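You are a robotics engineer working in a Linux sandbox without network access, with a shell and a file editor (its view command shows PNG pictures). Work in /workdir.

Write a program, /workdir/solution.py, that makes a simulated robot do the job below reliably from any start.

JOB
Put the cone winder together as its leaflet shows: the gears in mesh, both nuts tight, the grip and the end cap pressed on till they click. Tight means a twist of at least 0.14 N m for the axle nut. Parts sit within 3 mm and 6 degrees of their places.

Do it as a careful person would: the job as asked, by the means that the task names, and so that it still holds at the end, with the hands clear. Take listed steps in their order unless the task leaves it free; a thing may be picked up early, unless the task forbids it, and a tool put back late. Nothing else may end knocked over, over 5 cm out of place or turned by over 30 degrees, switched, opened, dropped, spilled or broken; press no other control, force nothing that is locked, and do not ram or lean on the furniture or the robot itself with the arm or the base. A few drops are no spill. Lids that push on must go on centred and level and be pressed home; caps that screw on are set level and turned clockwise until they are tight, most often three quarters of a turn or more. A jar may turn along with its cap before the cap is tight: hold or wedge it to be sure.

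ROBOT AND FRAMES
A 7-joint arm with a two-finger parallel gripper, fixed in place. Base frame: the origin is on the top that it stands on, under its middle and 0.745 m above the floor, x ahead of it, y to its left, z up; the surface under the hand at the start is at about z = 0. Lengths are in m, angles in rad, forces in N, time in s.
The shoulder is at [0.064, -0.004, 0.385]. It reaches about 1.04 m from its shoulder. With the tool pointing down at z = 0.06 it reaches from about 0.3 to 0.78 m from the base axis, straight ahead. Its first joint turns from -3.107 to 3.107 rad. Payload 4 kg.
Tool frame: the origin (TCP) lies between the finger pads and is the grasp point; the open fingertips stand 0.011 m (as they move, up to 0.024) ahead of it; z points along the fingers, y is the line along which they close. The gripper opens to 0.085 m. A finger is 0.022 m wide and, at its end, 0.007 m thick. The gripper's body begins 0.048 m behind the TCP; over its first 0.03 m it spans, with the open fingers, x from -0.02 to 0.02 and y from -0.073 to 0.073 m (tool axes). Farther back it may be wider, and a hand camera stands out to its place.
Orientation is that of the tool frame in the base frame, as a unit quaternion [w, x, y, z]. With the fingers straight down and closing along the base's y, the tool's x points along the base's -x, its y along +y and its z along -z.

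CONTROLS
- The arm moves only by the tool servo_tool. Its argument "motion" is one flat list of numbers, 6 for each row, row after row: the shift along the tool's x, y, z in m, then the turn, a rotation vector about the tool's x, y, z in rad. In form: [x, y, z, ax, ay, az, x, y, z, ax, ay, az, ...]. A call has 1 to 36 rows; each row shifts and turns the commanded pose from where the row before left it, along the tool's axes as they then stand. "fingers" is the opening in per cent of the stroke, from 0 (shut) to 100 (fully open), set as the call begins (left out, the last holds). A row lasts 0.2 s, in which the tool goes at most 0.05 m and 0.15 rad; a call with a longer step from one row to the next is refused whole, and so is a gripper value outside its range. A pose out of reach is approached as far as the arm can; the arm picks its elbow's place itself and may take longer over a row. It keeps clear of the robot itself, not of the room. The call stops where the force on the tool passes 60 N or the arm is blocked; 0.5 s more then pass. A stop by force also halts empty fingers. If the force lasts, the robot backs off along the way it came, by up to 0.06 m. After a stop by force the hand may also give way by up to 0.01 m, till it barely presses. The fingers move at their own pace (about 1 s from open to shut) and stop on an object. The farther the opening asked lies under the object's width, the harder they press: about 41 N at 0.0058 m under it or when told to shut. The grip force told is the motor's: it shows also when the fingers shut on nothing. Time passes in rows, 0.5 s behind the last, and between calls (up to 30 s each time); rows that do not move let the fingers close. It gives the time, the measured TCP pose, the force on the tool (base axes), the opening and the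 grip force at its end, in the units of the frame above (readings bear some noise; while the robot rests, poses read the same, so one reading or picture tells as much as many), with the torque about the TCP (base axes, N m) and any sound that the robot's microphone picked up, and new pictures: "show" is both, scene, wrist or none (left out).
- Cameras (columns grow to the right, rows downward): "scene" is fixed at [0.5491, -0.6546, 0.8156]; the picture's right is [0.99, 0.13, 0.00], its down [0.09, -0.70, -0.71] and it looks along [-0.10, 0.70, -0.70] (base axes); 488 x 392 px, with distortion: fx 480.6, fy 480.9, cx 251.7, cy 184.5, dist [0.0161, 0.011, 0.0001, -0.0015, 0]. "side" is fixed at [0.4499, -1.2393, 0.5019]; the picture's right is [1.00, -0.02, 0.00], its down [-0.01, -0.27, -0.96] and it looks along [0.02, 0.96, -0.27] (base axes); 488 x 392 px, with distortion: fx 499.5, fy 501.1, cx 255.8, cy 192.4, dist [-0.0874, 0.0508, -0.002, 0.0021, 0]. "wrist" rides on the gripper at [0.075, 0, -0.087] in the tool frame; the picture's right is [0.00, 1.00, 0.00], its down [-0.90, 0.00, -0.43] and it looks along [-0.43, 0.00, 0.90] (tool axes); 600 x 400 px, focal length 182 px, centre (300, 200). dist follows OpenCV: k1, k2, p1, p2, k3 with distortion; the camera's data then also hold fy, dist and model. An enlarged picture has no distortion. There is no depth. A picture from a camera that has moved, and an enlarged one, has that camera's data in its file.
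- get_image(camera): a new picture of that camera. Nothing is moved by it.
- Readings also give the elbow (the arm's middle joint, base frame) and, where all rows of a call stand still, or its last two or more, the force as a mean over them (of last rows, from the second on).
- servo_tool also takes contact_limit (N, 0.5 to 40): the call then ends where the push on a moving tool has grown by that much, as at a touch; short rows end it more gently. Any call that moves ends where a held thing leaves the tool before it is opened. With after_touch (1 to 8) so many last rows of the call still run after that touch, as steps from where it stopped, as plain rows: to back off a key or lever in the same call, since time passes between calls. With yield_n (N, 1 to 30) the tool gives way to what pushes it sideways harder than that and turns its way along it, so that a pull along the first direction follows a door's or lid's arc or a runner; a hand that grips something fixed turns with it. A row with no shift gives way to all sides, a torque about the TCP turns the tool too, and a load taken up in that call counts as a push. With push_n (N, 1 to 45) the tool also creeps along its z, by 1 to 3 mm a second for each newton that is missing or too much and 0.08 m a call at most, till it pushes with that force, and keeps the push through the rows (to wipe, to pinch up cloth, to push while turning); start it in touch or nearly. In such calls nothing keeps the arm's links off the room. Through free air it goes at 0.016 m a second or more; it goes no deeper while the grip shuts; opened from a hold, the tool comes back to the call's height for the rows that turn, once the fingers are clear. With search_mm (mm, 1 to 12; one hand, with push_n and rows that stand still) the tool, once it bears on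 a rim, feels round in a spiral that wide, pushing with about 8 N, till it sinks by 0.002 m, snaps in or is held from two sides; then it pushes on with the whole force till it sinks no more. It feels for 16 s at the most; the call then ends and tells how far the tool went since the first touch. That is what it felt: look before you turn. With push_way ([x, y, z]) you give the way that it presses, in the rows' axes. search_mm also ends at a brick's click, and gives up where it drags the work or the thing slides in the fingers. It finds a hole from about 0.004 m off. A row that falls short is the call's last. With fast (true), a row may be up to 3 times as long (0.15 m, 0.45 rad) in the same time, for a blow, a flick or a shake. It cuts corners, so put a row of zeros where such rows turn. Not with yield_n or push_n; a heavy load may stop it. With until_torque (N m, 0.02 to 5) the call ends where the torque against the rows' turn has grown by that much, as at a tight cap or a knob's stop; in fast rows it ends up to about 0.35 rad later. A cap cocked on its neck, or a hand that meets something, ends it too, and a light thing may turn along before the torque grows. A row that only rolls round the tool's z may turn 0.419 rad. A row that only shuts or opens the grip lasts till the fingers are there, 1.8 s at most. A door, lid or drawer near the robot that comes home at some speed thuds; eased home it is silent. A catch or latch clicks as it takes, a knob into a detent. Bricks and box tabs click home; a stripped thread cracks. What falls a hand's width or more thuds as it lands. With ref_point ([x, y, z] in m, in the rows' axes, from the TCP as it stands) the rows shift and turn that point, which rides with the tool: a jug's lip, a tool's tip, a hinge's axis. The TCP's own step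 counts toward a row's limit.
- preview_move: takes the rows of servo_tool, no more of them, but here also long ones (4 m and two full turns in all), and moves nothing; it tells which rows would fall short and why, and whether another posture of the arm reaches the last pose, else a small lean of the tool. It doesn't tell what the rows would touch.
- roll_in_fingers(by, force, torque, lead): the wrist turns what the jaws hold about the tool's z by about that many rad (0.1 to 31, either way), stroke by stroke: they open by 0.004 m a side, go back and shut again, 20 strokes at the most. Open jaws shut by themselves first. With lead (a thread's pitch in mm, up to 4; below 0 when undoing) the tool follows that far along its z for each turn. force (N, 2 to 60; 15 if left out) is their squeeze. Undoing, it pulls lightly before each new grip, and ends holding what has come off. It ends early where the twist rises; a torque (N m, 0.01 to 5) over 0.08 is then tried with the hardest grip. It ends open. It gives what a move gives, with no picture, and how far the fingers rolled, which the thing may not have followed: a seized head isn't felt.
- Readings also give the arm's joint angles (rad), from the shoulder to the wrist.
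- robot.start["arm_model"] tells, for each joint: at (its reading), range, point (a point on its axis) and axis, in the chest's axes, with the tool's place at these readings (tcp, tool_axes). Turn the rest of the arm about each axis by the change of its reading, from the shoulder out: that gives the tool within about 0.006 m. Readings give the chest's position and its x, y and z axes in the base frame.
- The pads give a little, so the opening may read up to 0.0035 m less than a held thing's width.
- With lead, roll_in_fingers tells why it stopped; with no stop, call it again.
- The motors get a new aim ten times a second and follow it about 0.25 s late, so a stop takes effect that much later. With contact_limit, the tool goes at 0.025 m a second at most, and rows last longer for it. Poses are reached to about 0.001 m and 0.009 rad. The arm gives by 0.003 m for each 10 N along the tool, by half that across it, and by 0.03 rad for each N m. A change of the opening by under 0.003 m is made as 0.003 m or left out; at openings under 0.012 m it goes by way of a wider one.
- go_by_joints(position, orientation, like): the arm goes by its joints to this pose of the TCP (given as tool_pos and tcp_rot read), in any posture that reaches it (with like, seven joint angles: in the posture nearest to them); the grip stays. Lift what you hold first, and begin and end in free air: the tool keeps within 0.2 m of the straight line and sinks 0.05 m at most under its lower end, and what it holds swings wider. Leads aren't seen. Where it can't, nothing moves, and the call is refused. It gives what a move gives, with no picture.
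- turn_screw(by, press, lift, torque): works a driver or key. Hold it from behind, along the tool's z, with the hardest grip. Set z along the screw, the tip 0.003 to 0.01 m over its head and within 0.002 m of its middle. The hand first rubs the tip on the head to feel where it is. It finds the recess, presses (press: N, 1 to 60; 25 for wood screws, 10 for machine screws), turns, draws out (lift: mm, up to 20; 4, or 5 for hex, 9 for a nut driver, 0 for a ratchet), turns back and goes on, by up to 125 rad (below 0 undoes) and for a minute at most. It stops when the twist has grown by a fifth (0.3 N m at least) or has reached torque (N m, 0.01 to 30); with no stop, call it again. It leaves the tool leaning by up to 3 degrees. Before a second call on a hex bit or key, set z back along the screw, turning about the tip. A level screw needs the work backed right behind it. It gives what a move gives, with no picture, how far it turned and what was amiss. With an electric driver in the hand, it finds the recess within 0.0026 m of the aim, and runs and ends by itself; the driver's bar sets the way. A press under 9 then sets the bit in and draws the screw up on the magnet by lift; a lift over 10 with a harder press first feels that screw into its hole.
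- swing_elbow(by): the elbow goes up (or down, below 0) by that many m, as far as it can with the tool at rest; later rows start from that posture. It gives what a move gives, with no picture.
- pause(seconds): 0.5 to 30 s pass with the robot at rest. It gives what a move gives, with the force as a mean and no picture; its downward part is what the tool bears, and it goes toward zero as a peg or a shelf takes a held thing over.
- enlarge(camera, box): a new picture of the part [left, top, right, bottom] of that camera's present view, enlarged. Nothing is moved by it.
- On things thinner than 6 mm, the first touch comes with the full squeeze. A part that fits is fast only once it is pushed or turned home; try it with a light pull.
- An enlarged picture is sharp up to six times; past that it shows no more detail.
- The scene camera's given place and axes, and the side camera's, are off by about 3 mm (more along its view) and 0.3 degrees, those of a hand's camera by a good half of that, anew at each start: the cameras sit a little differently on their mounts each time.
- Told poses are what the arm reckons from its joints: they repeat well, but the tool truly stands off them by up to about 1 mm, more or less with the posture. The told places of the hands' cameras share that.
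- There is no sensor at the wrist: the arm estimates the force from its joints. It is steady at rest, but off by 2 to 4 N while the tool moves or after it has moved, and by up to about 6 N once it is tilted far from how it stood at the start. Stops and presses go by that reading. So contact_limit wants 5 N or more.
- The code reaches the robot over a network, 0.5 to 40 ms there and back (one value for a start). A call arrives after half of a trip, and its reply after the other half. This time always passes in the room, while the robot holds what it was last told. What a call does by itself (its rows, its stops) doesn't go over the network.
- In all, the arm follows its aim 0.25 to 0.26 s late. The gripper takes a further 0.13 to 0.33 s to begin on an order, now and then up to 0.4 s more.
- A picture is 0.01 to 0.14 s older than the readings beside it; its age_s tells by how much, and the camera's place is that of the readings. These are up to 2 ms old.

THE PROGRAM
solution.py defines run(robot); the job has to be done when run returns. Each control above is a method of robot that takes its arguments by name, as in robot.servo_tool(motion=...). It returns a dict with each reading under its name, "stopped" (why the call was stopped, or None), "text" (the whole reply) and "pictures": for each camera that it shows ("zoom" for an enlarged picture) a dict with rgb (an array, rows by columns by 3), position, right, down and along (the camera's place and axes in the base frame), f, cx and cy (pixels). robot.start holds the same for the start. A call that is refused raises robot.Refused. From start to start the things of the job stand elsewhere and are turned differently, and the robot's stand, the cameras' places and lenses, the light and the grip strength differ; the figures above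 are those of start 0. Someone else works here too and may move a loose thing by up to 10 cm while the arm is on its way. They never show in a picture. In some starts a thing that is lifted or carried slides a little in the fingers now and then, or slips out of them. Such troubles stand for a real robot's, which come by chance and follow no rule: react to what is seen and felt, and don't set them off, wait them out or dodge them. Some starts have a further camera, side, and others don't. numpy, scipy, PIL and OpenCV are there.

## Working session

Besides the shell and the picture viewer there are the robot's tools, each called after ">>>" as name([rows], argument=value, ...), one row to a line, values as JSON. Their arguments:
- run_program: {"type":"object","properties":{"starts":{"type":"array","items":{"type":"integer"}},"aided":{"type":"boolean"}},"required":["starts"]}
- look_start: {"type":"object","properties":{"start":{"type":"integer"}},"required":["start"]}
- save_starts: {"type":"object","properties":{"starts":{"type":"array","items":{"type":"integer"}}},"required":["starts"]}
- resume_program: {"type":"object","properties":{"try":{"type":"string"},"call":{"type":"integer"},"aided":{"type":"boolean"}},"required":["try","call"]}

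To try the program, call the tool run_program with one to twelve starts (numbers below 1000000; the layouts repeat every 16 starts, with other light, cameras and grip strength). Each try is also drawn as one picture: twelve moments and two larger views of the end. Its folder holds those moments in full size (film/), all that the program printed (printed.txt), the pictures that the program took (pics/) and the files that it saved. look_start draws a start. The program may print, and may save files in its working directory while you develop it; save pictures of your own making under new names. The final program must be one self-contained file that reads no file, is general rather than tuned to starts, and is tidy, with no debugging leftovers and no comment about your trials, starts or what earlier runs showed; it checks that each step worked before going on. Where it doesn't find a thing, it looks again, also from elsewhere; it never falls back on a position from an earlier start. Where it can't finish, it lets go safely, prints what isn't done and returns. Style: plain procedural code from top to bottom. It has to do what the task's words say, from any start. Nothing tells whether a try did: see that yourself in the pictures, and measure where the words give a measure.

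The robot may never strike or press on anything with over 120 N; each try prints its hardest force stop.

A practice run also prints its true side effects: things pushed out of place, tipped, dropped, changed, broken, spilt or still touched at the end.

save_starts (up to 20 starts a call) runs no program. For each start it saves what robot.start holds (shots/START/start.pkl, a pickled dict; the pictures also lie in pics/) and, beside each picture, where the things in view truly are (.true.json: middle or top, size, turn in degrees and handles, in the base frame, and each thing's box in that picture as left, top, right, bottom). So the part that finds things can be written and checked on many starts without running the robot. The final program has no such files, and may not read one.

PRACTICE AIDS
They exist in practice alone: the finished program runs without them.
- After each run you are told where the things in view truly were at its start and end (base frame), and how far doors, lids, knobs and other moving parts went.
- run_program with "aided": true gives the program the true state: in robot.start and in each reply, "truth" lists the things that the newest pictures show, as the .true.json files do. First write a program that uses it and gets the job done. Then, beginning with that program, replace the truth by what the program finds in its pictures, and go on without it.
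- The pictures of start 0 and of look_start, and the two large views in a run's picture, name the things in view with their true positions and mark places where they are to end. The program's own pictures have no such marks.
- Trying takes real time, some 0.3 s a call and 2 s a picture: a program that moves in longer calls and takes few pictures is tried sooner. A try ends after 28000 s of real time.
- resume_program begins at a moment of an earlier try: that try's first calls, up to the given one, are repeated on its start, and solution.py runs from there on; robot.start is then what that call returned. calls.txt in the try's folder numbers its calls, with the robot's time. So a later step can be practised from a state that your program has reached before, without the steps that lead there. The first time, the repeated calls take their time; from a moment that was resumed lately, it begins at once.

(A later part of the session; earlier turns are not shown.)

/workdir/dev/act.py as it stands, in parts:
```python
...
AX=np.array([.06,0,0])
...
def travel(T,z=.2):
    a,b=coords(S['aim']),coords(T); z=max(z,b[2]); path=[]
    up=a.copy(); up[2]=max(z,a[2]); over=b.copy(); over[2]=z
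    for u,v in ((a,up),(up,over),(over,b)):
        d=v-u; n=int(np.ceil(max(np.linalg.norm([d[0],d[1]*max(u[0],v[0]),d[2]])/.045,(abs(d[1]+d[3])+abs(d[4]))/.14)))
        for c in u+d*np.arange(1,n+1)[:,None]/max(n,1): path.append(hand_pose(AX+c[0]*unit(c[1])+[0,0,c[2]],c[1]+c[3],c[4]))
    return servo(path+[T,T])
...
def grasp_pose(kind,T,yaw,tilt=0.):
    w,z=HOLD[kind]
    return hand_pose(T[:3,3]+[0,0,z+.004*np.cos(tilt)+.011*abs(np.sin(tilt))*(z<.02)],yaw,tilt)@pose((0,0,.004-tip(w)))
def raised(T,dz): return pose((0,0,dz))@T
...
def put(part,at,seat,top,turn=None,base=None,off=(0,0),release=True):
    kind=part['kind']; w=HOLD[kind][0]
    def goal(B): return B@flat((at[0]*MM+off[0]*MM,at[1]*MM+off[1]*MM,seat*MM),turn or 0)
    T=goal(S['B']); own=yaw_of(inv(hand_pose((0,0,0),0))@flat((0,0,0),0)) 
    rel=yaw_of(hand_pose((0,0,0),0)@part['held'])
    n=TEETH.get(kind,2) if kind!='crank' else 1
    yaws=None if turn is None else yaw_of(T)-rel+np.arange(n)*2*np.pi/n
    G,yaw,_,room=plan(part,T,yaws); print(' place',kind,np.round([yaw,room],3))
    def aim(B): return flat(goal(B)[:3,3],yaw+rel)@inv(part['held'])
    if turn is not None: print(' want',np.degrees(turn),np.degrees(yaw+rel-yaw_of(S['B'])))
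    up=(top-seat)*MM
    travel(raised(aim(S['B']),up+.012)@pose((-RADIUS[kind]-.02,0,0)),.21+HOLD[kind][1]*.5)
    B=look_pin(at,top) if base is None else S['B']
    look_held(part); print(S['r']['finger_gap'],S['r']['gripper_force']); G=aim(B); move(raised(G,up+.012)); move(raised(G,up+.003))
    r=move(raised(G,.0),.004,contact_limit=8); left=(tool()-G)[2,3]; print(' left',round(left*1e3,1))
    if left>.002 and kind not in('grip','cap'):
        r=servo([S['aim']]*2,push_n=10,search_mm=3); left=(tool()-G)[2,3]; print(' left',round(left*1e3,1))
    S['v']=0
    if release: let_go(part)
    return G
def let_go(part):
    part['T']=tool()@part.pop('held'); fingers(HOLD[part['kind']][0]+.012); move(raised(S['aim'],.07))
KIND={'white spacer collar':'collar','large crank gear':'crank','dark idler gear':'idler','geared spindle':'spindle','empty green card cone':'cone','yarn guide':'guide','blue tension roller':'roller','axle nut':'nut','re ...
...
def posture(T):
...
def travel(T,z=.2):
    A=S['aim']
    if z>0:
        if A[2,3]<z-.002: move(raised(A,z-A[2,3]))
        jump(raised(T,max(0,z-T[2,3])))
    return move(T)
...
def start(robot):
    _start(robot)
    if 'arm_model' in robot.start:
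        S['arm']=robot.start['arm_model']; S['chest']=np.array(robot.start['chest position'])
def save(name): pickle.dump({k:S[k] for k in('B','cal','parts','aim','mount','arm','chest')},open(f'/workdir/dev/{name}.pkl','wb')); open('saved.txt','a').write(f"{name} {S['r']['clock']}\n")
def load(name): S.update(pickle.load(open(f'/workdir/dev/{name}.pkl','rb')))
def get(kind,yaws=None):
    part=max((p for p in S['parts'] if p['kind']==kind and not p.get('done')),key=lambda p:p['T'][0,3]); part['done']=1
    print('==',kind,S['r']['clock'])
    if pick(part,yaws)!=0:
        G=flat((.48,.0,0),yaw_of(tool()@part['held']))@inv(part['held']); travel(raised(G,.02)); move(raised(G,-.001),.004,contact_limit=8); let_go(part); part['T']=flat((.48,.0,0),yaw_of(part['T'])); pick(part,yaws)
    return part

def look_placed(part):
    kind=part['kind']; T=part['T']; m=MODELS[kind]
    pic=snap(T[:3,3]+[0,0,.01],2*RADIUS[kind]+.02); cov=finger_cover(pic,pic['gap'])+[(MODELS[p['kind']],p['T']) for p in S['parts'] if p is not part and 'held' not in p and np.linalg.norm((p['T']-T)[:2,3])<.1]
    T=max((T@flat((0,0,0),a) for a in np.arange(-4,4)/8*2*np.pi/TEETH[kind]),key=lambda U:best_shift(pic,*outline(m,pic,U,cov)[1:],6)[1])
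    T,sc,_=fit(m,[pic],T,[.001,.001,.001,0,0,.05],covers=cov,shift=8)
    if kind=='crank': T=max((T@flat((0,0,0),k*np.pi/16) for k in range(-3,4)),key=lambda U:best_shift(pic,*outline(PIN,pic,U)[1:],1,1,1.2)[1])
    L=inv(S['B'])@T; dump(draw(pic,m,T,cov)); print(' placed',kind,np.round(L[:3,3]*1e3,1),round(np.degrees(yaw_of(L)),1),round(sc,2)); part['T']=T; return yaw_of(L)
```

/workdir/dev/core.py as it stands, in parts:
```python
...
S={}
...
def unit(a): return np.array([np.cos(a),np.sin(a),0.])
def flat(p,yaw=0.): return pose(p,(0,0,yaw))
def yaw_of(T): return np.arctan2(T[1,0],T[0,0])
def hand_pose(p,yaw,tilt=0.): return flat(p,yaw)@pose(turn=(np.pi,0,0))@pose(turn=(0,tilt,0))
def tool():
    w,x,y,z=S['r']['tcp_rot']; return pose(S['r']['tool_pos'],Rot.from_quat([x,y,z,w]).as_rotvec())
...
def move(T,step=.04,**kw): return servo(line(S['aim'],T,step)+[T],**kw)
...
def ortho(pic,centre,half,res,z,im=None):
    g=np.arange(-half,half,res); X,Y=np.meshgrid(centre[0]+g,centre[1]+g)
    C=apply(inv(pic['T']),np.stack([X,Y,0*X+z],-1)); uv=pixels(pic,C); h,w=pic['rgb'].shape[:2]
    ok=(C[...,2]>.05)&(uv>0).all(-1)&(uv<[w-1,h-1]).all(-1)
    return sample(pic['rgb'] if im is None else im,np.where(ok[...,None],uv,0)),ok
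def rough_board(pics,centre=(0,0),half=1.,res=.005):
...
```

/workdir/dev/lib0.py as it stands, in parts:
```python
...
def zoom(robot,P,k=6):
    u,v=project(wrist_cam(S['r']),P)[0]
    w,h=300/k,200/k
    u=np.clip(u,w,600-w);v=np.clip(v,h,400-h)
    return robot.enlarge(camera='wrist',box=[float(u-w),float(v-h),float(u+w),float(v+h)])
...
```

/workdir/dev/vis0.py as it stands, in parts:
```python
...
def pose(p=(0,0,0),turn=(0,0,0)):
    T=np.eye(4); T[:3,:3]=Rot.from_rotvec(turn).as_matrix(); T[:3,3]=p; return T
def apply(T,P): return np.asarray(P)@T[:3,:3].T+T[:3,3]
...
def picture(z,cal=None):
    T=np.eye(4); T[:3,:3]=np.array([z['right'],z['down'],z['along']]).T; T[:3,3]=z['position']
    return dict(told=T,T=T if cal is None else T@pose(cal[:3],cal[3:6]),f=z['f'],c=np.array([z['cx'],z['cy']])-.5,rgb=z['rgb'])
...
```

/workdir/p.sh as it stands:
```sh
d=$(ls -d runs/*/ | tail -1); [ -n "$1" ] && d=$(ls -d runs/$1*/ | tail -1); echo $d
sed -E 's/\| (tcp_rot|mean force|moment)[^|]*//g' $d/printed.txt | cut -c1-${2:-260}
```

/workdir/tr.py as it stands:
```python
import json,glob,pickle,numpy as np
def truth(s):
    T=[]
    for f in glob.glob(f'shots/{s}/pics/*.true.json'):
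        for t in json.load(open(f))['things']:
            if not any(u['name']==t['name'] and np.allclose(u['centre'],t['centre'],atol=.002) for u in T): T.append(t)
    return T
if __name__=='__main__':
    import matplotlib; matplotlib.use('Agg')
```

>>> resume_program(try="018_start10", call=244)

```text
start 10: the program ran to its end; ended at 589 s after 20 calls; force stops 0; side effects: none; picture: runs/019_start10/film.png
truly, at the start (base frame, m): white spacer collar middle [0.324, 0.153, 0.005], turned -168.0 degrees; white spacer collar middle [0.215, 0.22, 0.005], turned 12.0 degrees; white spacer collar middle [0.274, 0.165, 0.005], turned 19.0 degrees; large crank gear middle [0.185, 0.332, 0.018], turned -17.0 degrees; dark idler gear middle [0.166, 0.457, 0.012], turned -75.0 degrees; geared spindle middle [0.64, 0.334, 0.05], turned 94.0 degrees; empty green card cone middle [0.438, 0.127, 0.055], turned -173.0 degrees; yarn guide middle [0.6, 0.432, 0.053], turned -2.0 degrees; blue tension roller middle [0.621, 0.217, 0.012], turned 28.0 degrees; axle nut middle [0.415, 0.424, 0.007], turned -139.0 degrees; axle nut middle [0.546, 0.217, 0.007], turned 117.0 degrees; red crank grip middle [0.368, 0.25, 0.024], turned 21.0 degrees; black end cap middle [0.569, 0.12, 0.007], turned -111.0 degrees
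truly, at the end (base frame, m): white spacer collar middle [0.479, 0.32, 0.023], turned -19.0 degrees; large crank gear middle [0.347, 0.32, 0.046], turned -6.0 degrees; dark idler gear middle [0.427, 0.32, 0.04], turned 70.0 degrees; geared spindle middle [0.64, 0.334, 0.05], turned 94.0 degrees; empty green card cone middle [0.438, 0.127, 0.055], turned -173.0 degrees; yarn guide middle [0.6, 0.432, 0.053], turned -2.0 degrees; blue tension roller middle [0.547, 0.29, 0.03], turned 27.0 degrees; axle nut middle [0.415, 0.424, 0.007], turned -139.0 degrees; axle nut middle [0.347, 0.32, 0.059], turned 175.0 degrees; red crank grip middle [0.311, 0.324, 0.064], turned 97.0 degrees; black end cap middle [0.547, 0.29, 0.05], turned -123.0 degrees
[ 74.95   1.24 -87.4 ] [ 1.8 -5.  -0.2] 182.4 [299.5 199.5]
[ 73.85  -0.17 -87.39] [ 4.8 -4.6 -0.5] 182.4 [299.5 199.5]
[ 75.05  -1.09 -87.5 ] [ 4.4 -0.5  0.2] 182.4 [299.5 199.5]
[ 76.4   -0.35 -87.05] [ 1.1 -0.5 -0.9] 182.4 [299.5 199.5]
[ 73.99  -0.67 -87.07] [ 5.  -2.4 -0.6] 182.4 [299.5 199.5]
[ 74.02  -0.84 -87.14] [ 3.2 -2.5 -0.4] 182.4 [299.5 199.5]
```

```bash
cd /workdir; cat > /tmp/a.py <<'E'
import sys; sys.path.insert(0,'/workdir/dev'); sys.path.insert(0,'/workdir')
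from act import *
import json
A=[]
for s in range(16):
    r=pickle.load(open(f'shots/{s}/start.pkl','rb')); S['r']=r; p=picture(r['pictures']['wrist']); M=inv(tool())@p['told']
    A.append(np.r_[M[:3,3]*1e3,np.degrees(np.arctan2(-M[0,2],M[2,2])),np.degrees(M[1,2]),np.degrees(M[0,0]),p['f']]); print(s,A[-1].round(2),r['tool_pos'],r['tcp_rot'],list(r['pictures']), p['rgb'].shape)
print(np.mean(A,0).round(2),np.std(A,0).round(2))
for f in ('runs/018_start10/pics',):
    import glob
    for g in sorted(glob.glob(f+'/*zoom.json'))[:2]: print(json.load(open(g)))
print(json.load(open(sorted(glob.glob('runs/019_start10/pics/*wrist.json'))[-1])))
E
python3 /tmp/a.py
```

```text
0 [ 7.390e+01 -5.000e-01 -8.710e+01  2.563e+01  3.000e-02  3.000e-02
  1.824e+02] [0.3475, 0.3209, 0.3065] [0.0, 0.0, 1.0, 0.0] ['scene', 'wrist', 'side'] (400, 600, 3)
1 [ 7.390e+01 -5.000e-01 -8.740e+01  2.550e+01 -1.000e-02  2.000e-02
  1.824e+02] [0.5365, -0.0858, 0.3076] [0.0, 0.0, 1.0, 0.0] ['scene', 'wrist', 'side'] (400, 600, 3)
2 [ 7.420e+01  8.000e-01 -8.710e+01  2.550e+01 -1.000e-02  1.000e-02
  1.824e+02] [0.5128, 0.0589, 0.2957] [0.0, 0.0, 1.0, 0.0] ['scene', 'wrist', 'side'] (400, 600, 3)
3 [ 7.590e+01 -9.000e-01 -8.740e+01  2.551e+01  3.000e-02  1.100e-01
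  1.824e+02] [-0.0491, -0.4277, 0.2696] [0.0, 0.0, 1.0, 0.0] ['scene', 'wrist', 'side'] (400, 600, 3)
4 [ 7.493e+01  1.000e+00 -8.725e+01  2.547e+01 -1.000e-02 -2.000e-02
  1.824e+02] [0.3331, -0.3172, 0.3704] [0.001, 0.0, 1.0, 0.0] ['scene', 'wrist', 'side'] (400, 600, 3)
5 [ 7.380e+01 -4.300e-01 -8.730e+01  2.552e+01  1.000e-02  3.000e-02
  1.824e+02] [0.2015, -0.369, 0.3714] [0.0, 0.0, 1.0, 0.001] ['scene', 'wrist', 'side'] (400, 600, 3)
6 [ 7.373e+01  9.300e-01 -8.725e+01  2.542e+01  1.200e-01  6.000e-02
  1.824e+02] [0.5174, 0.167, 0.2832] [0.001, 0.001, 1.0, 0.001] ['scene', 'wrist', 'side'] (400, 600, 3)
7 [ 7.540e+01  9.000e-01 -8.730e+01  2.545e+01  2.000e-02  6.000e-02
  1.824e+02] [0.1838, 0.4655, 0.3113] [0.0, 0.0, 1.0, 0.0] ['scene', 'wrist', 'side'] (400, 600, 3)
8 [ 7.600e+01 -2.000e-01 -8.730e+01  2.546e+01  7.000e-02 -5.000e-02
  1.824e+02] [0.037, -0.4584, 0.3254] [0.0, 0.0, 1.0, 0.0] ['scene', 'wrist', 'side'] (400, 600, 3)
9 [ 7.630e+01  2.000e-01 -8.760e+01  2.551e+01 -3.000e-02 -2.000e-02
  1.824e+02] [0.4273, 0.1135, 0.3305] [0.0, 0.0, 1.0, 0.0] ['scene', 'wrist', 'side'] (400, 600, 3)
10 [ 7.590e+01  4.000e-01 -8.740e+01  2.538e+01  8.000e-02 -9.000e-02
  1.824e+02] [0.5739, -0.0886, 0.2683] [0.0, 0.0, 1.0, 0.0] ['scene', 'wrist', 'side'] (400, 600, 3)
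11 [ 7.462e+01  9.500e-01 -8.735e+01  2.537e+01  4.000e-02  1.000e-02
  1.824e+02] [0.1412, 0.4191, 0.3515] [0.001, -0.001, 1.0, 0.0] ['scene', 'wrist', 'side'] (400, 600, 3)
12 [ 7.610e+01 -1.300e-01 -8.720e+01  2.558e+01 -2.000e-02  8.000e-02
  1.824e+02] [0.2233, 0.4524, 0.3139] [0.0, 0.0, 1.0, 0.001] ['scene', 'wrist', 'side'] (400, 600, 3)
13 [ 7.600e+01  1.000e-01 -8.720e+01  2.552e+01  1.100e-01  1.100e-01
  1.824e+02] [0.5427, -0.0267, 0.3181] [0.0, 0.0, 1.0, 0.0] ['scene', 'wrist', 'side'] (400, 600, 3)
14 [ 7.606e+01 -9.700e-01 -8.729e+01  2.546e+01 -0.000e+00  5.000e-02
  1.824e+02] [0.2912, -0.4586, 0.2648] [-0.002, -0.004, 1.0, -0.001] ['scene', 'wrist', 'side'] (400, 600, 3)
15 [ 7.543e+01 -1.450e+00 -8.735e+01  2.547e+01  7.000e-02 -1.000e-02
  1.824e+02] [0.5436, 0.0223, 0.3052] [0.001, -0.001, 1.0, 0.0] ['scene', 'wrist', 'side'] (400, 600, 3)
[ 7.514e+01  1.000e-02 -8.730e+01  2.548e+01  3.000e-02  2.000e-02
  1.824e+02] [0.93 0.75 0.12 0.06 0.05 0.05 0.  ]
{'position': [0.4186, 0.3372, 0.2397], 'right': [0.2363, -0.9717, -0.0043], 'down': [-0.8778, -0.2154, 0.4279], 'along': [-0.4166, -0.0973, -0.9038], 'f': 669.5, 'cx': 306.1, 'cy': 251.4, 'age_s': 0.022}
{'position': [0.3667, 0.1552, 0.1673], 'right': [-1.0, 0.0007, 0.0022], 'down': [0.0018, 0.7978, 0.6029], 'along': [-0.0013, 0.6029, -0.7978], 'f': 1094.1, 'cx': 308.4, 'cy': 262.1, 'age_s': 0.039}
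{'position': [0.368, -0.1707, 0.3373], 'right': [0.3891, -0.9212, -0.0049], 'down': [-0.8308, -0.3531, 0.4301], 'along': [-0.398, -0.1633, -0.9027], 'f': 182.4, 'cx': 300.0, 'cy': 200.0, 'age_s': 0.019}
```

```bash
cd /workdir
cat > solution.py <<'E'
import sys; sys.path.insert(0,'/workdir/dev')
from act import *
def run(robot):
    start(robot); load('s5'); S['aim']=tool()
    P={p['kind']:p for p in S['parts']}
    a=look_placed(P['idler'])
    p=get('spindle'); G=put(p,(44.2,0),28,66.8,np.pi+(np.pi-18*a)/14,release=False)
    S['v']=1
    for k in range(8):
        left=(tool()-G)[2,3]; print('left',left)
        if left<.003: break
        G=G@flat((0,0,0),.06); move(raised(G,left+.003)); move(G,.002,contact_limit=6)
    S['v']=0
    let_go(p); look_placed(p)
    p=get('guide'); put(p,(112,27),18,30.5,0.)
    save('s6')
    p=get('cone'); put(p,(44.2,0),47.2,127.2,base=1)
E
sed -i "s/kind not in('grip','cap')/kind not in('grip','cap') and not(kind=='spindle' and left<.014)/; s/def let_go(part):\n.*//" dev/act.py; sed -i "s/fingers(HOLD\[part\['kind'\]\]\[0\]+.012); move(raised(S\['aim'\],.07))/fingers(HOLD[part['kind']][0]+.012); move(raised(S['aim'],.08))/" dev/act.py
```

```text
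(no output)
```

>>> resume_program(try="018_start10", call=244)

```text
start 10: the program ran to its end; ended at 635 s after 65 calls; force stops 0; side effects: none; picture: runs/020_start10/film.png
truly, at the start (base frame, m): white spacer collar middle [0.324, 0.153, 0.005], turned -168.0 degrees; white spacer collar middle [0.215, 0.22, 0.005], turned 12.0 degrees; white spacer collar middle [0.274, 0.165, 0.005], turned 19.0 degrees; large crank gear middle [0.185, 0.332, 0.018], turned -17.0 degrees; dark idler gear middle [0.166, 0.457, 0.012], turned -75.0 degrees; geared spindle middle [0.64, 0.334, 0.05], turned 94.0 degrees; empty green card cone middle [0.438, 0.127, 0.055], turned -173.0 degrees; yarn guide middle [0.6, 0.432, 0.053], turned -2.0 degrees; blue tension roller middle [0.621, 0.217, 0.012], turned 28.0 degrees; axle nut middle [0.415, 0.424, 0.007], turned -139.0 degrees; axle nut middle [0.546, 0.217, 0.007], turned 117.0 degrees; red crank grip middle [0.368, 0.25, 0.024], turned 21.0 degrees; black end cap middle [0.569, 0.12, 0.007], turned -111.0 degrees
truly, at the end (base frame, m): white spacer collar middle [0.479, 0.32, 0.023], turned -19.0 degrees; large crank gear middle [0.347, 0.32, 0.046], turned -6.0 degrees; dark idler gear middle [0.427, 0.32, 0.04], turned 70.0 degrees; geared spindle middle [0.48, 0.32, 0.078], turned 91.0 degrees; empty green card cone middle [0.48, 0.32, 0.103], turned -173.0 degrees; yarn guide middle [0.547, 0.347, 0.071], turned 0.0 degrees; blue tension roller middle [0.547, 0.29, 0.03], turned 27.0 degrees; axle nut middle [0.415, 0.424, 0.007], turned -139.0 degrees; axle nut middle [0.347, 0.32, 0.059], turned 175.0 degrees; red crank grip middle [0.311, 0.324, 0.064], turned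 97.0 degrees; black end cap middle [0.547, 0.29, 0.05], turned -123.0 degrees; cone winder leaflet middle [0.435, 0.564, 0.133], turned 0.0 degrees; dark swift arm middle [0.79, 0.365, 0.01], turned 90.0 degrees; pale swift arm middle [0.85, 0.365, 0.01], turned 90.0 degrees
 placed idler [-7.9  0.4 28.1] 59.1 0.63
== spindle 553.9
 look spindle [0.6384 0.3348 0.    ] 93.6 0.66
 grasp spindle [4.712 0.      inf]
 shut 0.0332 21.2
 held spindle [-0.55  1.62 83.09] change [-0.1   1.62  0.09] [-0.12  0.06 -0.33] 0.56
 place spindle [10.946  0.032]
 want 116.87844908426923 451.16416336998356
 pin [ 0.1  -0.09  0.14] 0.63
 held spindle [-0.22  1.66 83.62] change [0.33 0.04 0.53] [0.09 0.3  0.06] 0.57
0.0332 21.6
 left -0.4
left -0.0003557001753211053
 placed spindle [44.7  0.6 27.8] 91.0 0.66
== guide 581.4
 look guide [0.5987 0.4331 0.    ] -2.1 0.77
 grasp guide [4.675 0.    0.04 ]
 shut 0.0139 29.3
 held guide [ 0.16  1.09 69.8 ] change [ 0.15  1.09 -0.1 ] [0.15 0.32 0.14] 0.71
 place guide [-1.57   0.005]
 want 0.0 2.596624720413574e-15
 pin [-0.17 -0.03  0.14] 0.74
 held guide [ 0.3   1.51 69.67] change [ 0.14  0.42 -0.13] [-0.04  0.19  0.03] 0.72
0.0139 29.1
 left -0.2
== cone 607.5
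 look cone [0.4362 0.1276 0.    ] -173.0 0.75
 grasp cone [4.712 0.      inf]
 shut 0.0281 7.3
 held cone [9.0000e-02 3.5000e-01 1.0401e+02] change [-0.32  0.35  0.02] [ 0.04 -0.02 -0.  ] 0.56
 place cone [4.712 0.01 ]
 held cone [  0.27   0.91 104.03] change [0.18 0.56 0.01] [ 0.06  0.23 -0.  ] 0.57
0.0281 7.2
 left 0.5
```

View /workdir/runs/020_start10/film.png

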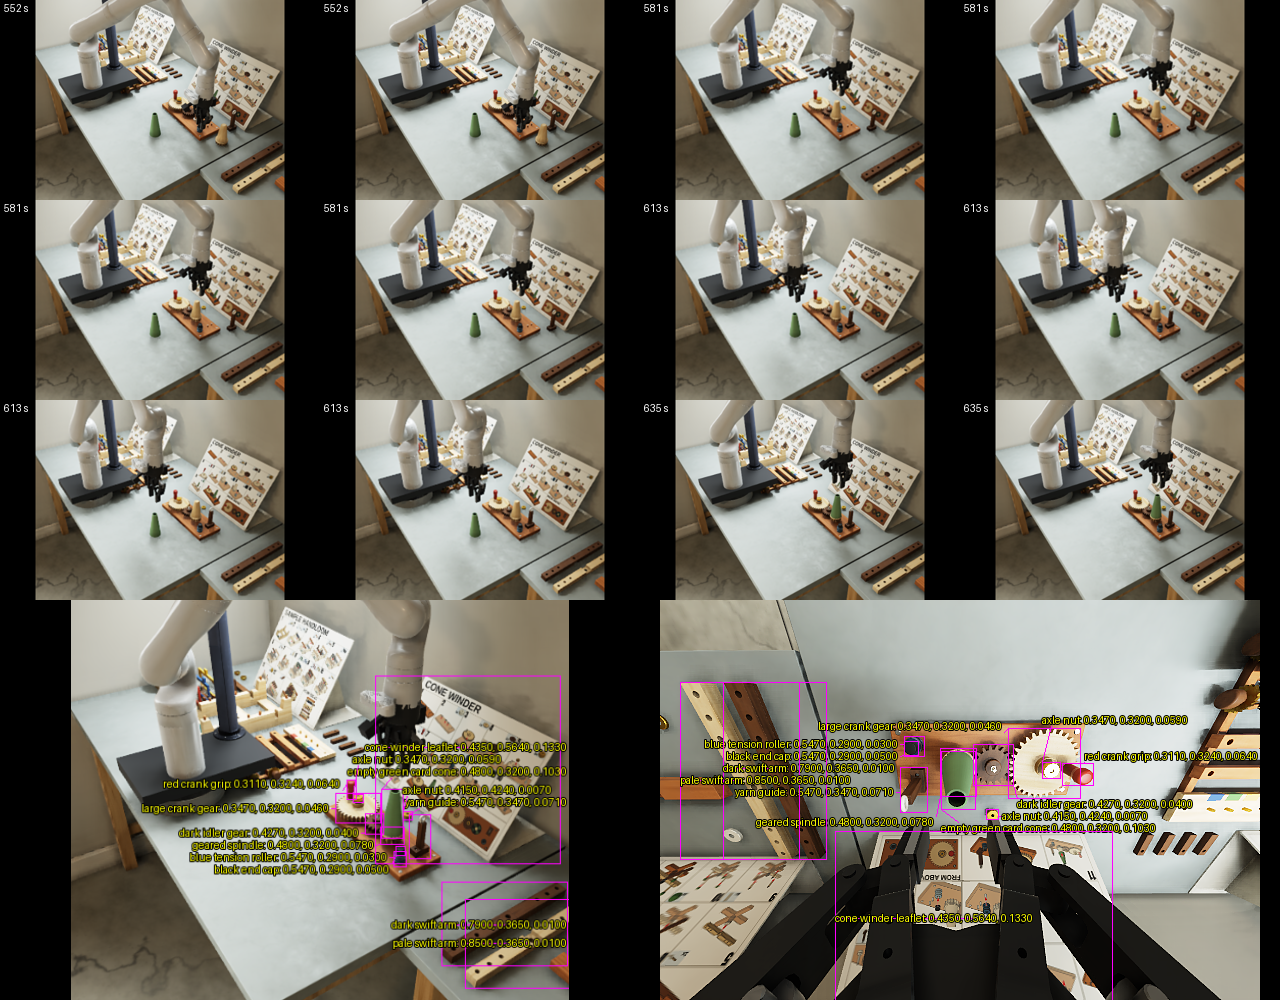

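```bash
cd /workdir; cat > /tmp/a.py <<'E'
import sys; sys.path.insert(0,'/workdir/dev'); sys.path.insert(0,'/workdir')
from act import *
import tr
P=[]
for s in range(16):
    r=pickle.load(open(f'shots/{s}/start.pkl','rb')); pic=picture(r['pictures']['scene'])
    T=[t for t in tr.truth(s) if t['name'] in KIND]
    L=[t for t in tr.truth(s) if t['name']=='cone winder leaflet']
    B,sc=rough_board([pic])
    B=B if (B[:3,1]@B[:3,3])>0 else B@flat((0,0,0),np.pi)
    Q=apply(inv(B),[t['centre'] for t in T]); P+=list(Q)
    print(s,B[:2,3].round(3),round(np.degrees(yaw_of(B))),round(sc,2),'x',Q[:,0].min().round(2),Q[:,0].max().round(2),'y',Q[:,1].min().round(2),Q[:,1].max().round(2),[(apply(inv(B),l['centre']).round(3),l['yaw']) for l in L], np.round(r['pictures']['scene']['position'],2))
E
python3 /tmp/a.py
```

```text
0 [ 0.465 -0.01 ] -45 0.88 x -0.29 0.25 y -0.24 0.19 [] [ 0.55 -0.65  0.82]
1 [0.49  0.315] 0 0.8 x -0.24 0.21 y -0.24 0.11 [] [ 0.95 -0.01  0.85]
2 [0.575 0.32 ] 0 0.28 x -0.38 0.12 y -0.24 0.17 [] [1.04 0.06 0.86]
3 [ 0.3  -0.54] -90 0.39 x -0.3 0.2 y -0.2 0.15 [] [-0.32 -1.01  0.69]
4 [ 0.54 -0.09] -45 0.25 x -0.29 0.25 y -0.3 0.25 [] [ 0.74 -0.66  0.86]
5 [ 0.31 -0.54] -90 0.89 x -0.28 0.23 y -0.29 0.18 [] [-0.1  -1.05  0.75]
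6 [0.405 0.315] 0 0.85 x -0.31 0.24 y -0.2 0.16 [] [1.01 0.03 0.74]
7 [0.44 0.31] 0 0.5 x -0.27 0.21 y -0.24 0.13 [(array([-0.005,  0.254,  0.133]), 0.0)] [ 0.86 -0.26  0.74]
8 [ 0.32  -0.455] -90 0.35 x -0.3 0.21 y -0.3 0.16 [] [-0.29 -1.3   1.02]
9 [0.445 0.315] 0 0.43 x -0.28 0.18 y -0.23 0.15 [] [ 1.2  -0.19  0.95]
10 [0.455 0.315] 0 0.37 x -0.29 0.18 y -0.19 0.14 [] [ 1.24 -0.35  0.84]
11 [0.5  0.31] 0 0.79 x -0.24 0.2 y -0.25 0.1 [] [ 1.05 -0.08  0.77]
12 [0.44  0.315] 0 0.89 x -0.29 0.19 y -0.3 0.21 [(array([-0.005,  0.249,  0.133]), 0.0)] [ 1.01 -0.09  0.86]
13 [0.395 0.32 ] 0 0.79 x -0.25 0.24 y -0.24 0.19 [] [ 1.06 -0.04  0.78]
14 [0.67  0.005] -33 0.28 x -0.33 0.18 y -0.34 -0.03 [] [ 0.58 -0.72  0.83]
15 [0.44  0.315] 0 0.33 x -0.26 0.22 y -0.25 0.11 [] [ 1.21 -0.09  1.04]
```

```bash
cd /workdir
cat > /tmp/a.py <<'E'
import sys; sys.path.insert(0,'/workdir/dev'); sys.path.insert(0,'/workdir')
from act import *
from PIL import Image
ims=[]
for s in range(16):
    r=pickle.load(open(f'shots/{s}/start.pkl','rb')); row=[]
    for c in ('scene','wrist'):
        pic=picture(r['pictures'][c]); im,ok=ortho(pic,(.4,0),.8,.008,.018); im[~ok]=0; row.append(im[::-1])
    ims.append(np.hstack(row))
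Image.fromarray(np.vstack([np.hstack(ims[k:k+4]) for k in range(0,16,4)])).save('/tmp/m.png')
E
python3 /tmp/a.py
```

```text
(no output)
```

View /tmp/m.png

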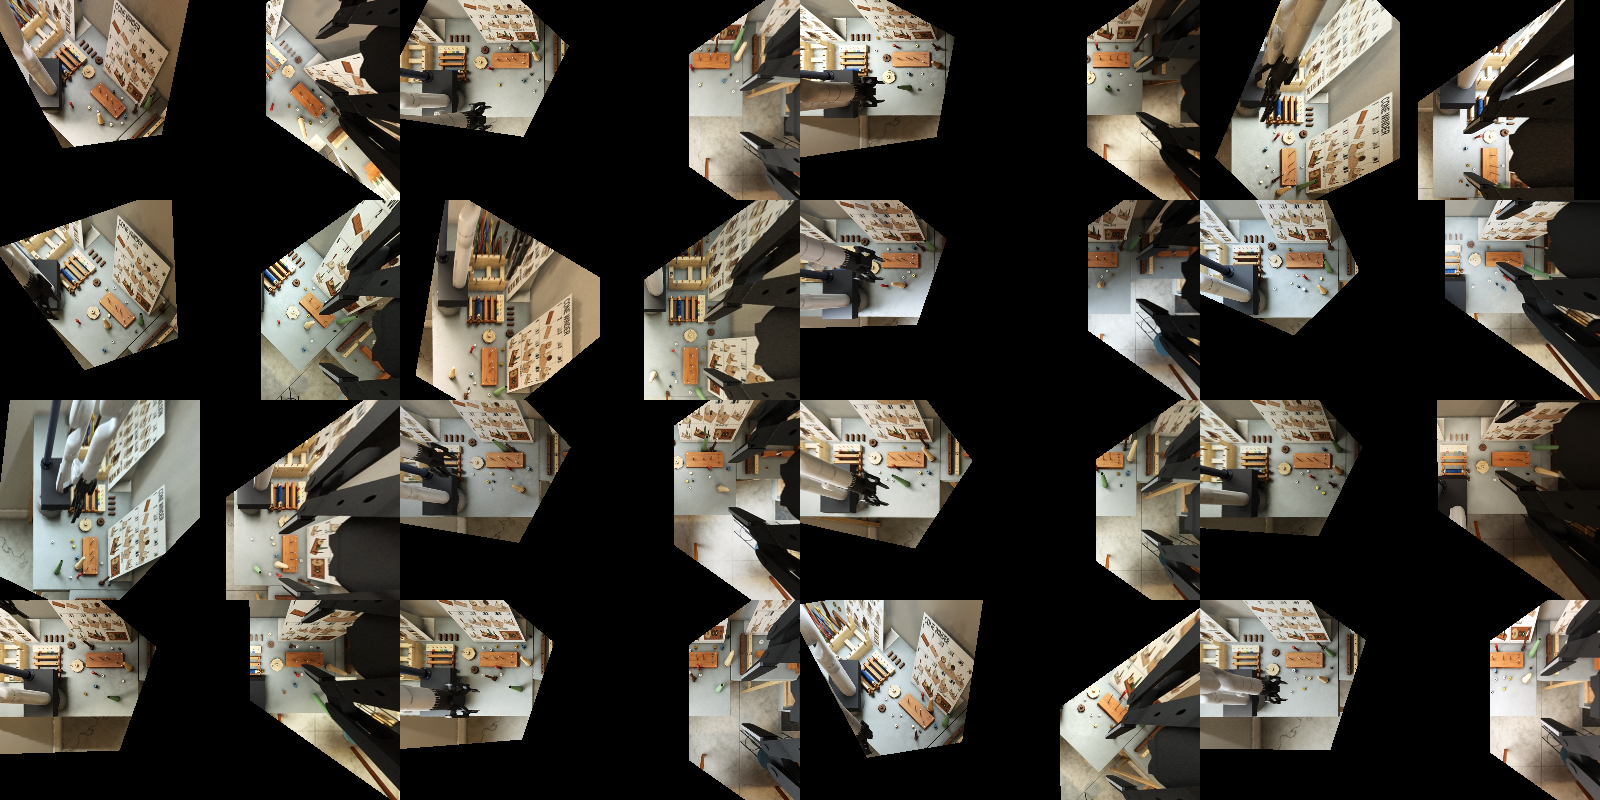

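```bash
cd /workdir; cat > solution.py <<'E'
import sys; sys.path.insert(0,'/workdir/dev')
from act import *
def pv(poses):
    A=S['aim']; rows=[]
    for T in poses:
        D=inv(A)@T; rows+=[*D[:3,3],*Rot.from_matrix(D[:3,:3]).as_rotvec()]; A=T
    r=S['robot'].preview_move(motion=[float(v) for v in rows]); return r
def run(robot):
    start(robot)
    for kind,p in (('grip',(.174,-.056,0)),('collar',(.174,-.056,0)),('collar',(.164,.032,0)),('collar',(.171,.21,0)),('collar',(.187,.12,0))):
        T=flat(p); b=np.arctan2(p[1],p[0]-.06)
        print(kind,p,round(b,2))
        for j0,sg in ((0,-1),(2.7,1)):
          travel(hand_pose(AX+.26*unit(b)+[0,0,.2],b+j0,sg*.3),.25)
          for dj in ((-.8,-.4,0,.4,.8) if j0==0 else (-.4,0)):
            out=''
            for tilt in (0,.2,.35,.5,.65,.8,.95):
                G=grasp_pose(kind,T,b+j0+dj,sg*tilt)
                if posture(G) is None: out+='   -  '; continue
                r=pv([G@pose((0,0,-.08)),G]); t=r['text']
                out+='  ok  ' if 'every row is in reach' in r else (' B' if 'body' in t else ' X')+t.split('short by ')[-1][1:5]
            print('  ',round(j0+dj,1),out)
    print(t)
E
```

```text
(no output)
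```

>>> run_program(starts=[0], aided=true)

```text
start 0: the program ran to its end; ended at 112 s after 162 calls; force stops 0; side effects: none; picture: runs/021_start0/film.png
truly, at the start (base frame, m): white spacer collar middle [0.38, -0.091, 0.005], turned -36.0 degrees; white spacer collar middle [0.572, 0.012, 0.005], turned -102.0 degrees; white spacer collar middle [0.574, -0.189, 0.005], turned 50.0 degrees; large crank gear middle [0.302, 0.223, 0.018], turned 44.0 degrees; dark idler gear middle [0.387, 0.317, 0.012], turned 64.0 degrees; geared spindle middle [0.406, -0.177, 0.05], turned 29.0 degrees; empty green card cone middle [0.777, -0.055, 0.055], turned -144.0 degrees; yarn guide middle [0.678, -0.093, 0.053], turned 123.0 degrees; blue tension roller middle [0.6, -0.139, 0.012], turned -106.0 degrees; axle nut middle [0.486, -0.202, 0.007], turned -87.0 degrees; axle nut middle [0.31, -0.067, 0.007], turned -91.0 degrees; red crank grip middle [0.174, -0.056, 0.024], turned -151.0 degrees; black end cap middle [0.508, 0.064, 0.007], turned -5.0 degrees; shaft lever middle [0.344, 0.363, 0.006], turned -45.0 degrees; shaft lever middle [0.313, 0.394, 0.006], turned -45.0 degrees; shaft lever middle [0.282, 0.425, 0.006], turned -45.0 degrees
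truly, at the end (base frame, m): white spacer collar middle [0.38, -0.091, 0.005], turned -36.0 degrees; white spacer collar middle [0.572, 0.012, 0.005], turned -102.0 degrees; white spacer collar middle [0.574, -0.189, 0.005], turned 50.0 degrees; large crank gear middle [0.302, 0.223, 0.018], turned 44.0 degrees; dark idler gear middle [0.387, 0.317, 0.012], turned 64.0 degrees; geared spindle middle [0.406, -0.177, 0.05], turned 29.0 degrees; empty green card cone middle [0.777, -0.055, 0.055], turned -144.0 degrees; yarn guide middle [0.678, -0.093, 0.053], turned 123.0 degrees; blue tension roller middle [0.6, -0.139, 0.012], turned -106.0 degrees; axle nut middle [0.486, -0.202, 0.007], turned -87.0 degrees; axle nut middle [0.31, -0.067, 0.007], turned -91.0 degrees; red crank grip middle [0.174, -0.056, 0.024], turned -151.0 degrees; black end cap middle [0.508, 0.064, 0.007], turned -5.0 degrees; end rail middle [0.116, 0.29, 0.02], turned -45.0 degrees; end rail middle [0.151, 0.325, 0.02], turned -45.0 degrees; blue warp roller middle [0.085, 0.24, 0.023], turned -45.0 degrees
grip (0.174, -0.056, 0) -0.46
   -0.8    -     -     -   B.039 B.04  B.03  B.019
   -0.4    -     -     -    ok    ok    ok    ok  
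   0    -     -     -    ok    ok    ok    ok  
   0.4    -     -     -    ok    ok    ok    ok  
   0.8    -     -     -    ok    ok    ok    ok  
   2.3    -     -     -   B.041 B.043   -     -  
   2.7    -     -     -     -     -     -     -  
collar (0.174, -0.056, 0) -0.46
   -0.8    -     -     -   B.05  B.048 B.03   ok  
   -0.4    -     -     -    ok    ok    ok    ok  
   0    -     -     -    ok    ok    ok    ok  
   0.4    -     -     -    ok    ok    ok    ok  
   0.8    -     -     -    ok    ok    ok    ok  
   2.3    -     -     -   B.053 B.051   -     -  
   2.7    -     -     -     -     -     -     -  
collar (0.164, 0.032, 0) 0.3
   -0.8    -     -     -    ok    ok    ok    ok  
   -0.4    -     -     -    ok    ok    ok    ok  
   0    -     -     -    ok    ok    ok    ok  
   0.4    -     -     -    ok    ok    ok    ok  
   0.8    -     -     -   B.048 B.045 B.028  ok  
   2.3    -     -     -    ok     -     -     -  
   2.7    -     -     -     -     -     -     -  
collar (0.171, 0.21, 0) 1.08
   -0.8    -    ok    ok    ok    ok    ok    ok  
   -0.4    -    ok    ok    ok    ok    ok    ok  
   0    -    ok    ok    ok    ok    ok    ok  
   0.4    -   B.028  ok    ok    ok    ok    ok  
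   0.8    -   B.007 B.006 B.06  B.011  ok    ok  
   2.3    -    ok    ok    ok    ok    ok    ok  
   2.7    -    ok    ok     -     -     -     -  
collar (0.187, 0.12, 0) 0.76
   -0.8    -     -    ok    ok    ok    ok    ok  
   -0.4    -     -    ok    ok    ok    ok    ok  
   0    -     -    ok    ok    ok    ok    ok  
   0.4    -     -    ok    ok    ok    ok    ok  
   0.8    -     -   B.05  B.058 B.07  B.078 B.073
   2.3    -     -    ok    ok    ok     -     -  
   2.7    -     -    ok     -     -     -     -  
every row is in reach
```

```bash
cd /workdir; sh p.sh "" 400
```

```text
runs/021_start0/
grip (0.174, -0.056, 0) -0.46
   -0.8    -     -     -   B.039 B.04  B.03  B.019
   -0.4    -     -     -    ok    ok    ok    ok  
   0    -     -     -    ok    ok    ok    ok  
   0.4    -     -     -    ok    ok    ok    ok  
   0.8    -     -     -    ok    ok    ok    ok  
   2.3    -     -     -   B.041 B.043   -     -  
   2.7    -     -     -     -     -     -     -  
collar (0.174, -0.056, 0) -0.46
   -0.8    -     -     -   B.05  B.048 B.03   ok  
   -0.4    -     -     -    ok    ok    ok    ok  
   0    -     -     -    ok    ok    ok    ok  
   0.4    -     -     -    ok    ok    ok    ok  
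   0.8    -     -     -    ok    ok    ok    ok  
   2.3    -     -     -   B.053 B.051   -     -  
   2.7    -     -     -     -     -     -     -  
collar (0.164, 0.032, 0) 0.3
   -0.8    -     -     -    ok    ok    ok    ok  
   -0.4    -     -     -    ok    ok    ok    ok  
   0    -     -     -    ok    ok    ok    ok  
   0.4    -     -     -    ok    ok    ok    ok  
   0.8    -     -     -   B.048 B.045 B.028  ok  
   2.3    -     -     -    ok     -     -     -  
   2.7    -     -     -     -     -     -     -  
collar (0.171, 0.21, 0) 1.08
   -0.8    -    ok    ok    ok    ok    ok    ok  
   -0.4    -    ok    ok    ok    ok    ok    ok  
   0    -    ok    ok    ok    ok    ok    ok  
   0.4    -   B.028  ok    ok    ok    ok    ok  
   0.8    -   B.007 B.006 B.06  B.011  ok    ok  
   2.3    -    ok    ok    ok    ok    ok    ok  
   2.7    -    ok    ok     -     -     -     -  
collar (0.187, 0.12, 0) 0.76
   -0.8    -     -    ok    ok    ok    ok    ok  
   -0.4    -     -    ok    ok    ok    ok    ok  
   0    -     -    ok    ok    ok    ok    ok  
   0.4    -     -    ok    ok    ok    ok    ok  
   0.8    -     -   B.05  B.058 B.07  B.078 B.073
   2.3    -     -    ok    ok    ok     -     -  
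   2.7    -     -    ok     -     -     -     -  
every row is in reach
```

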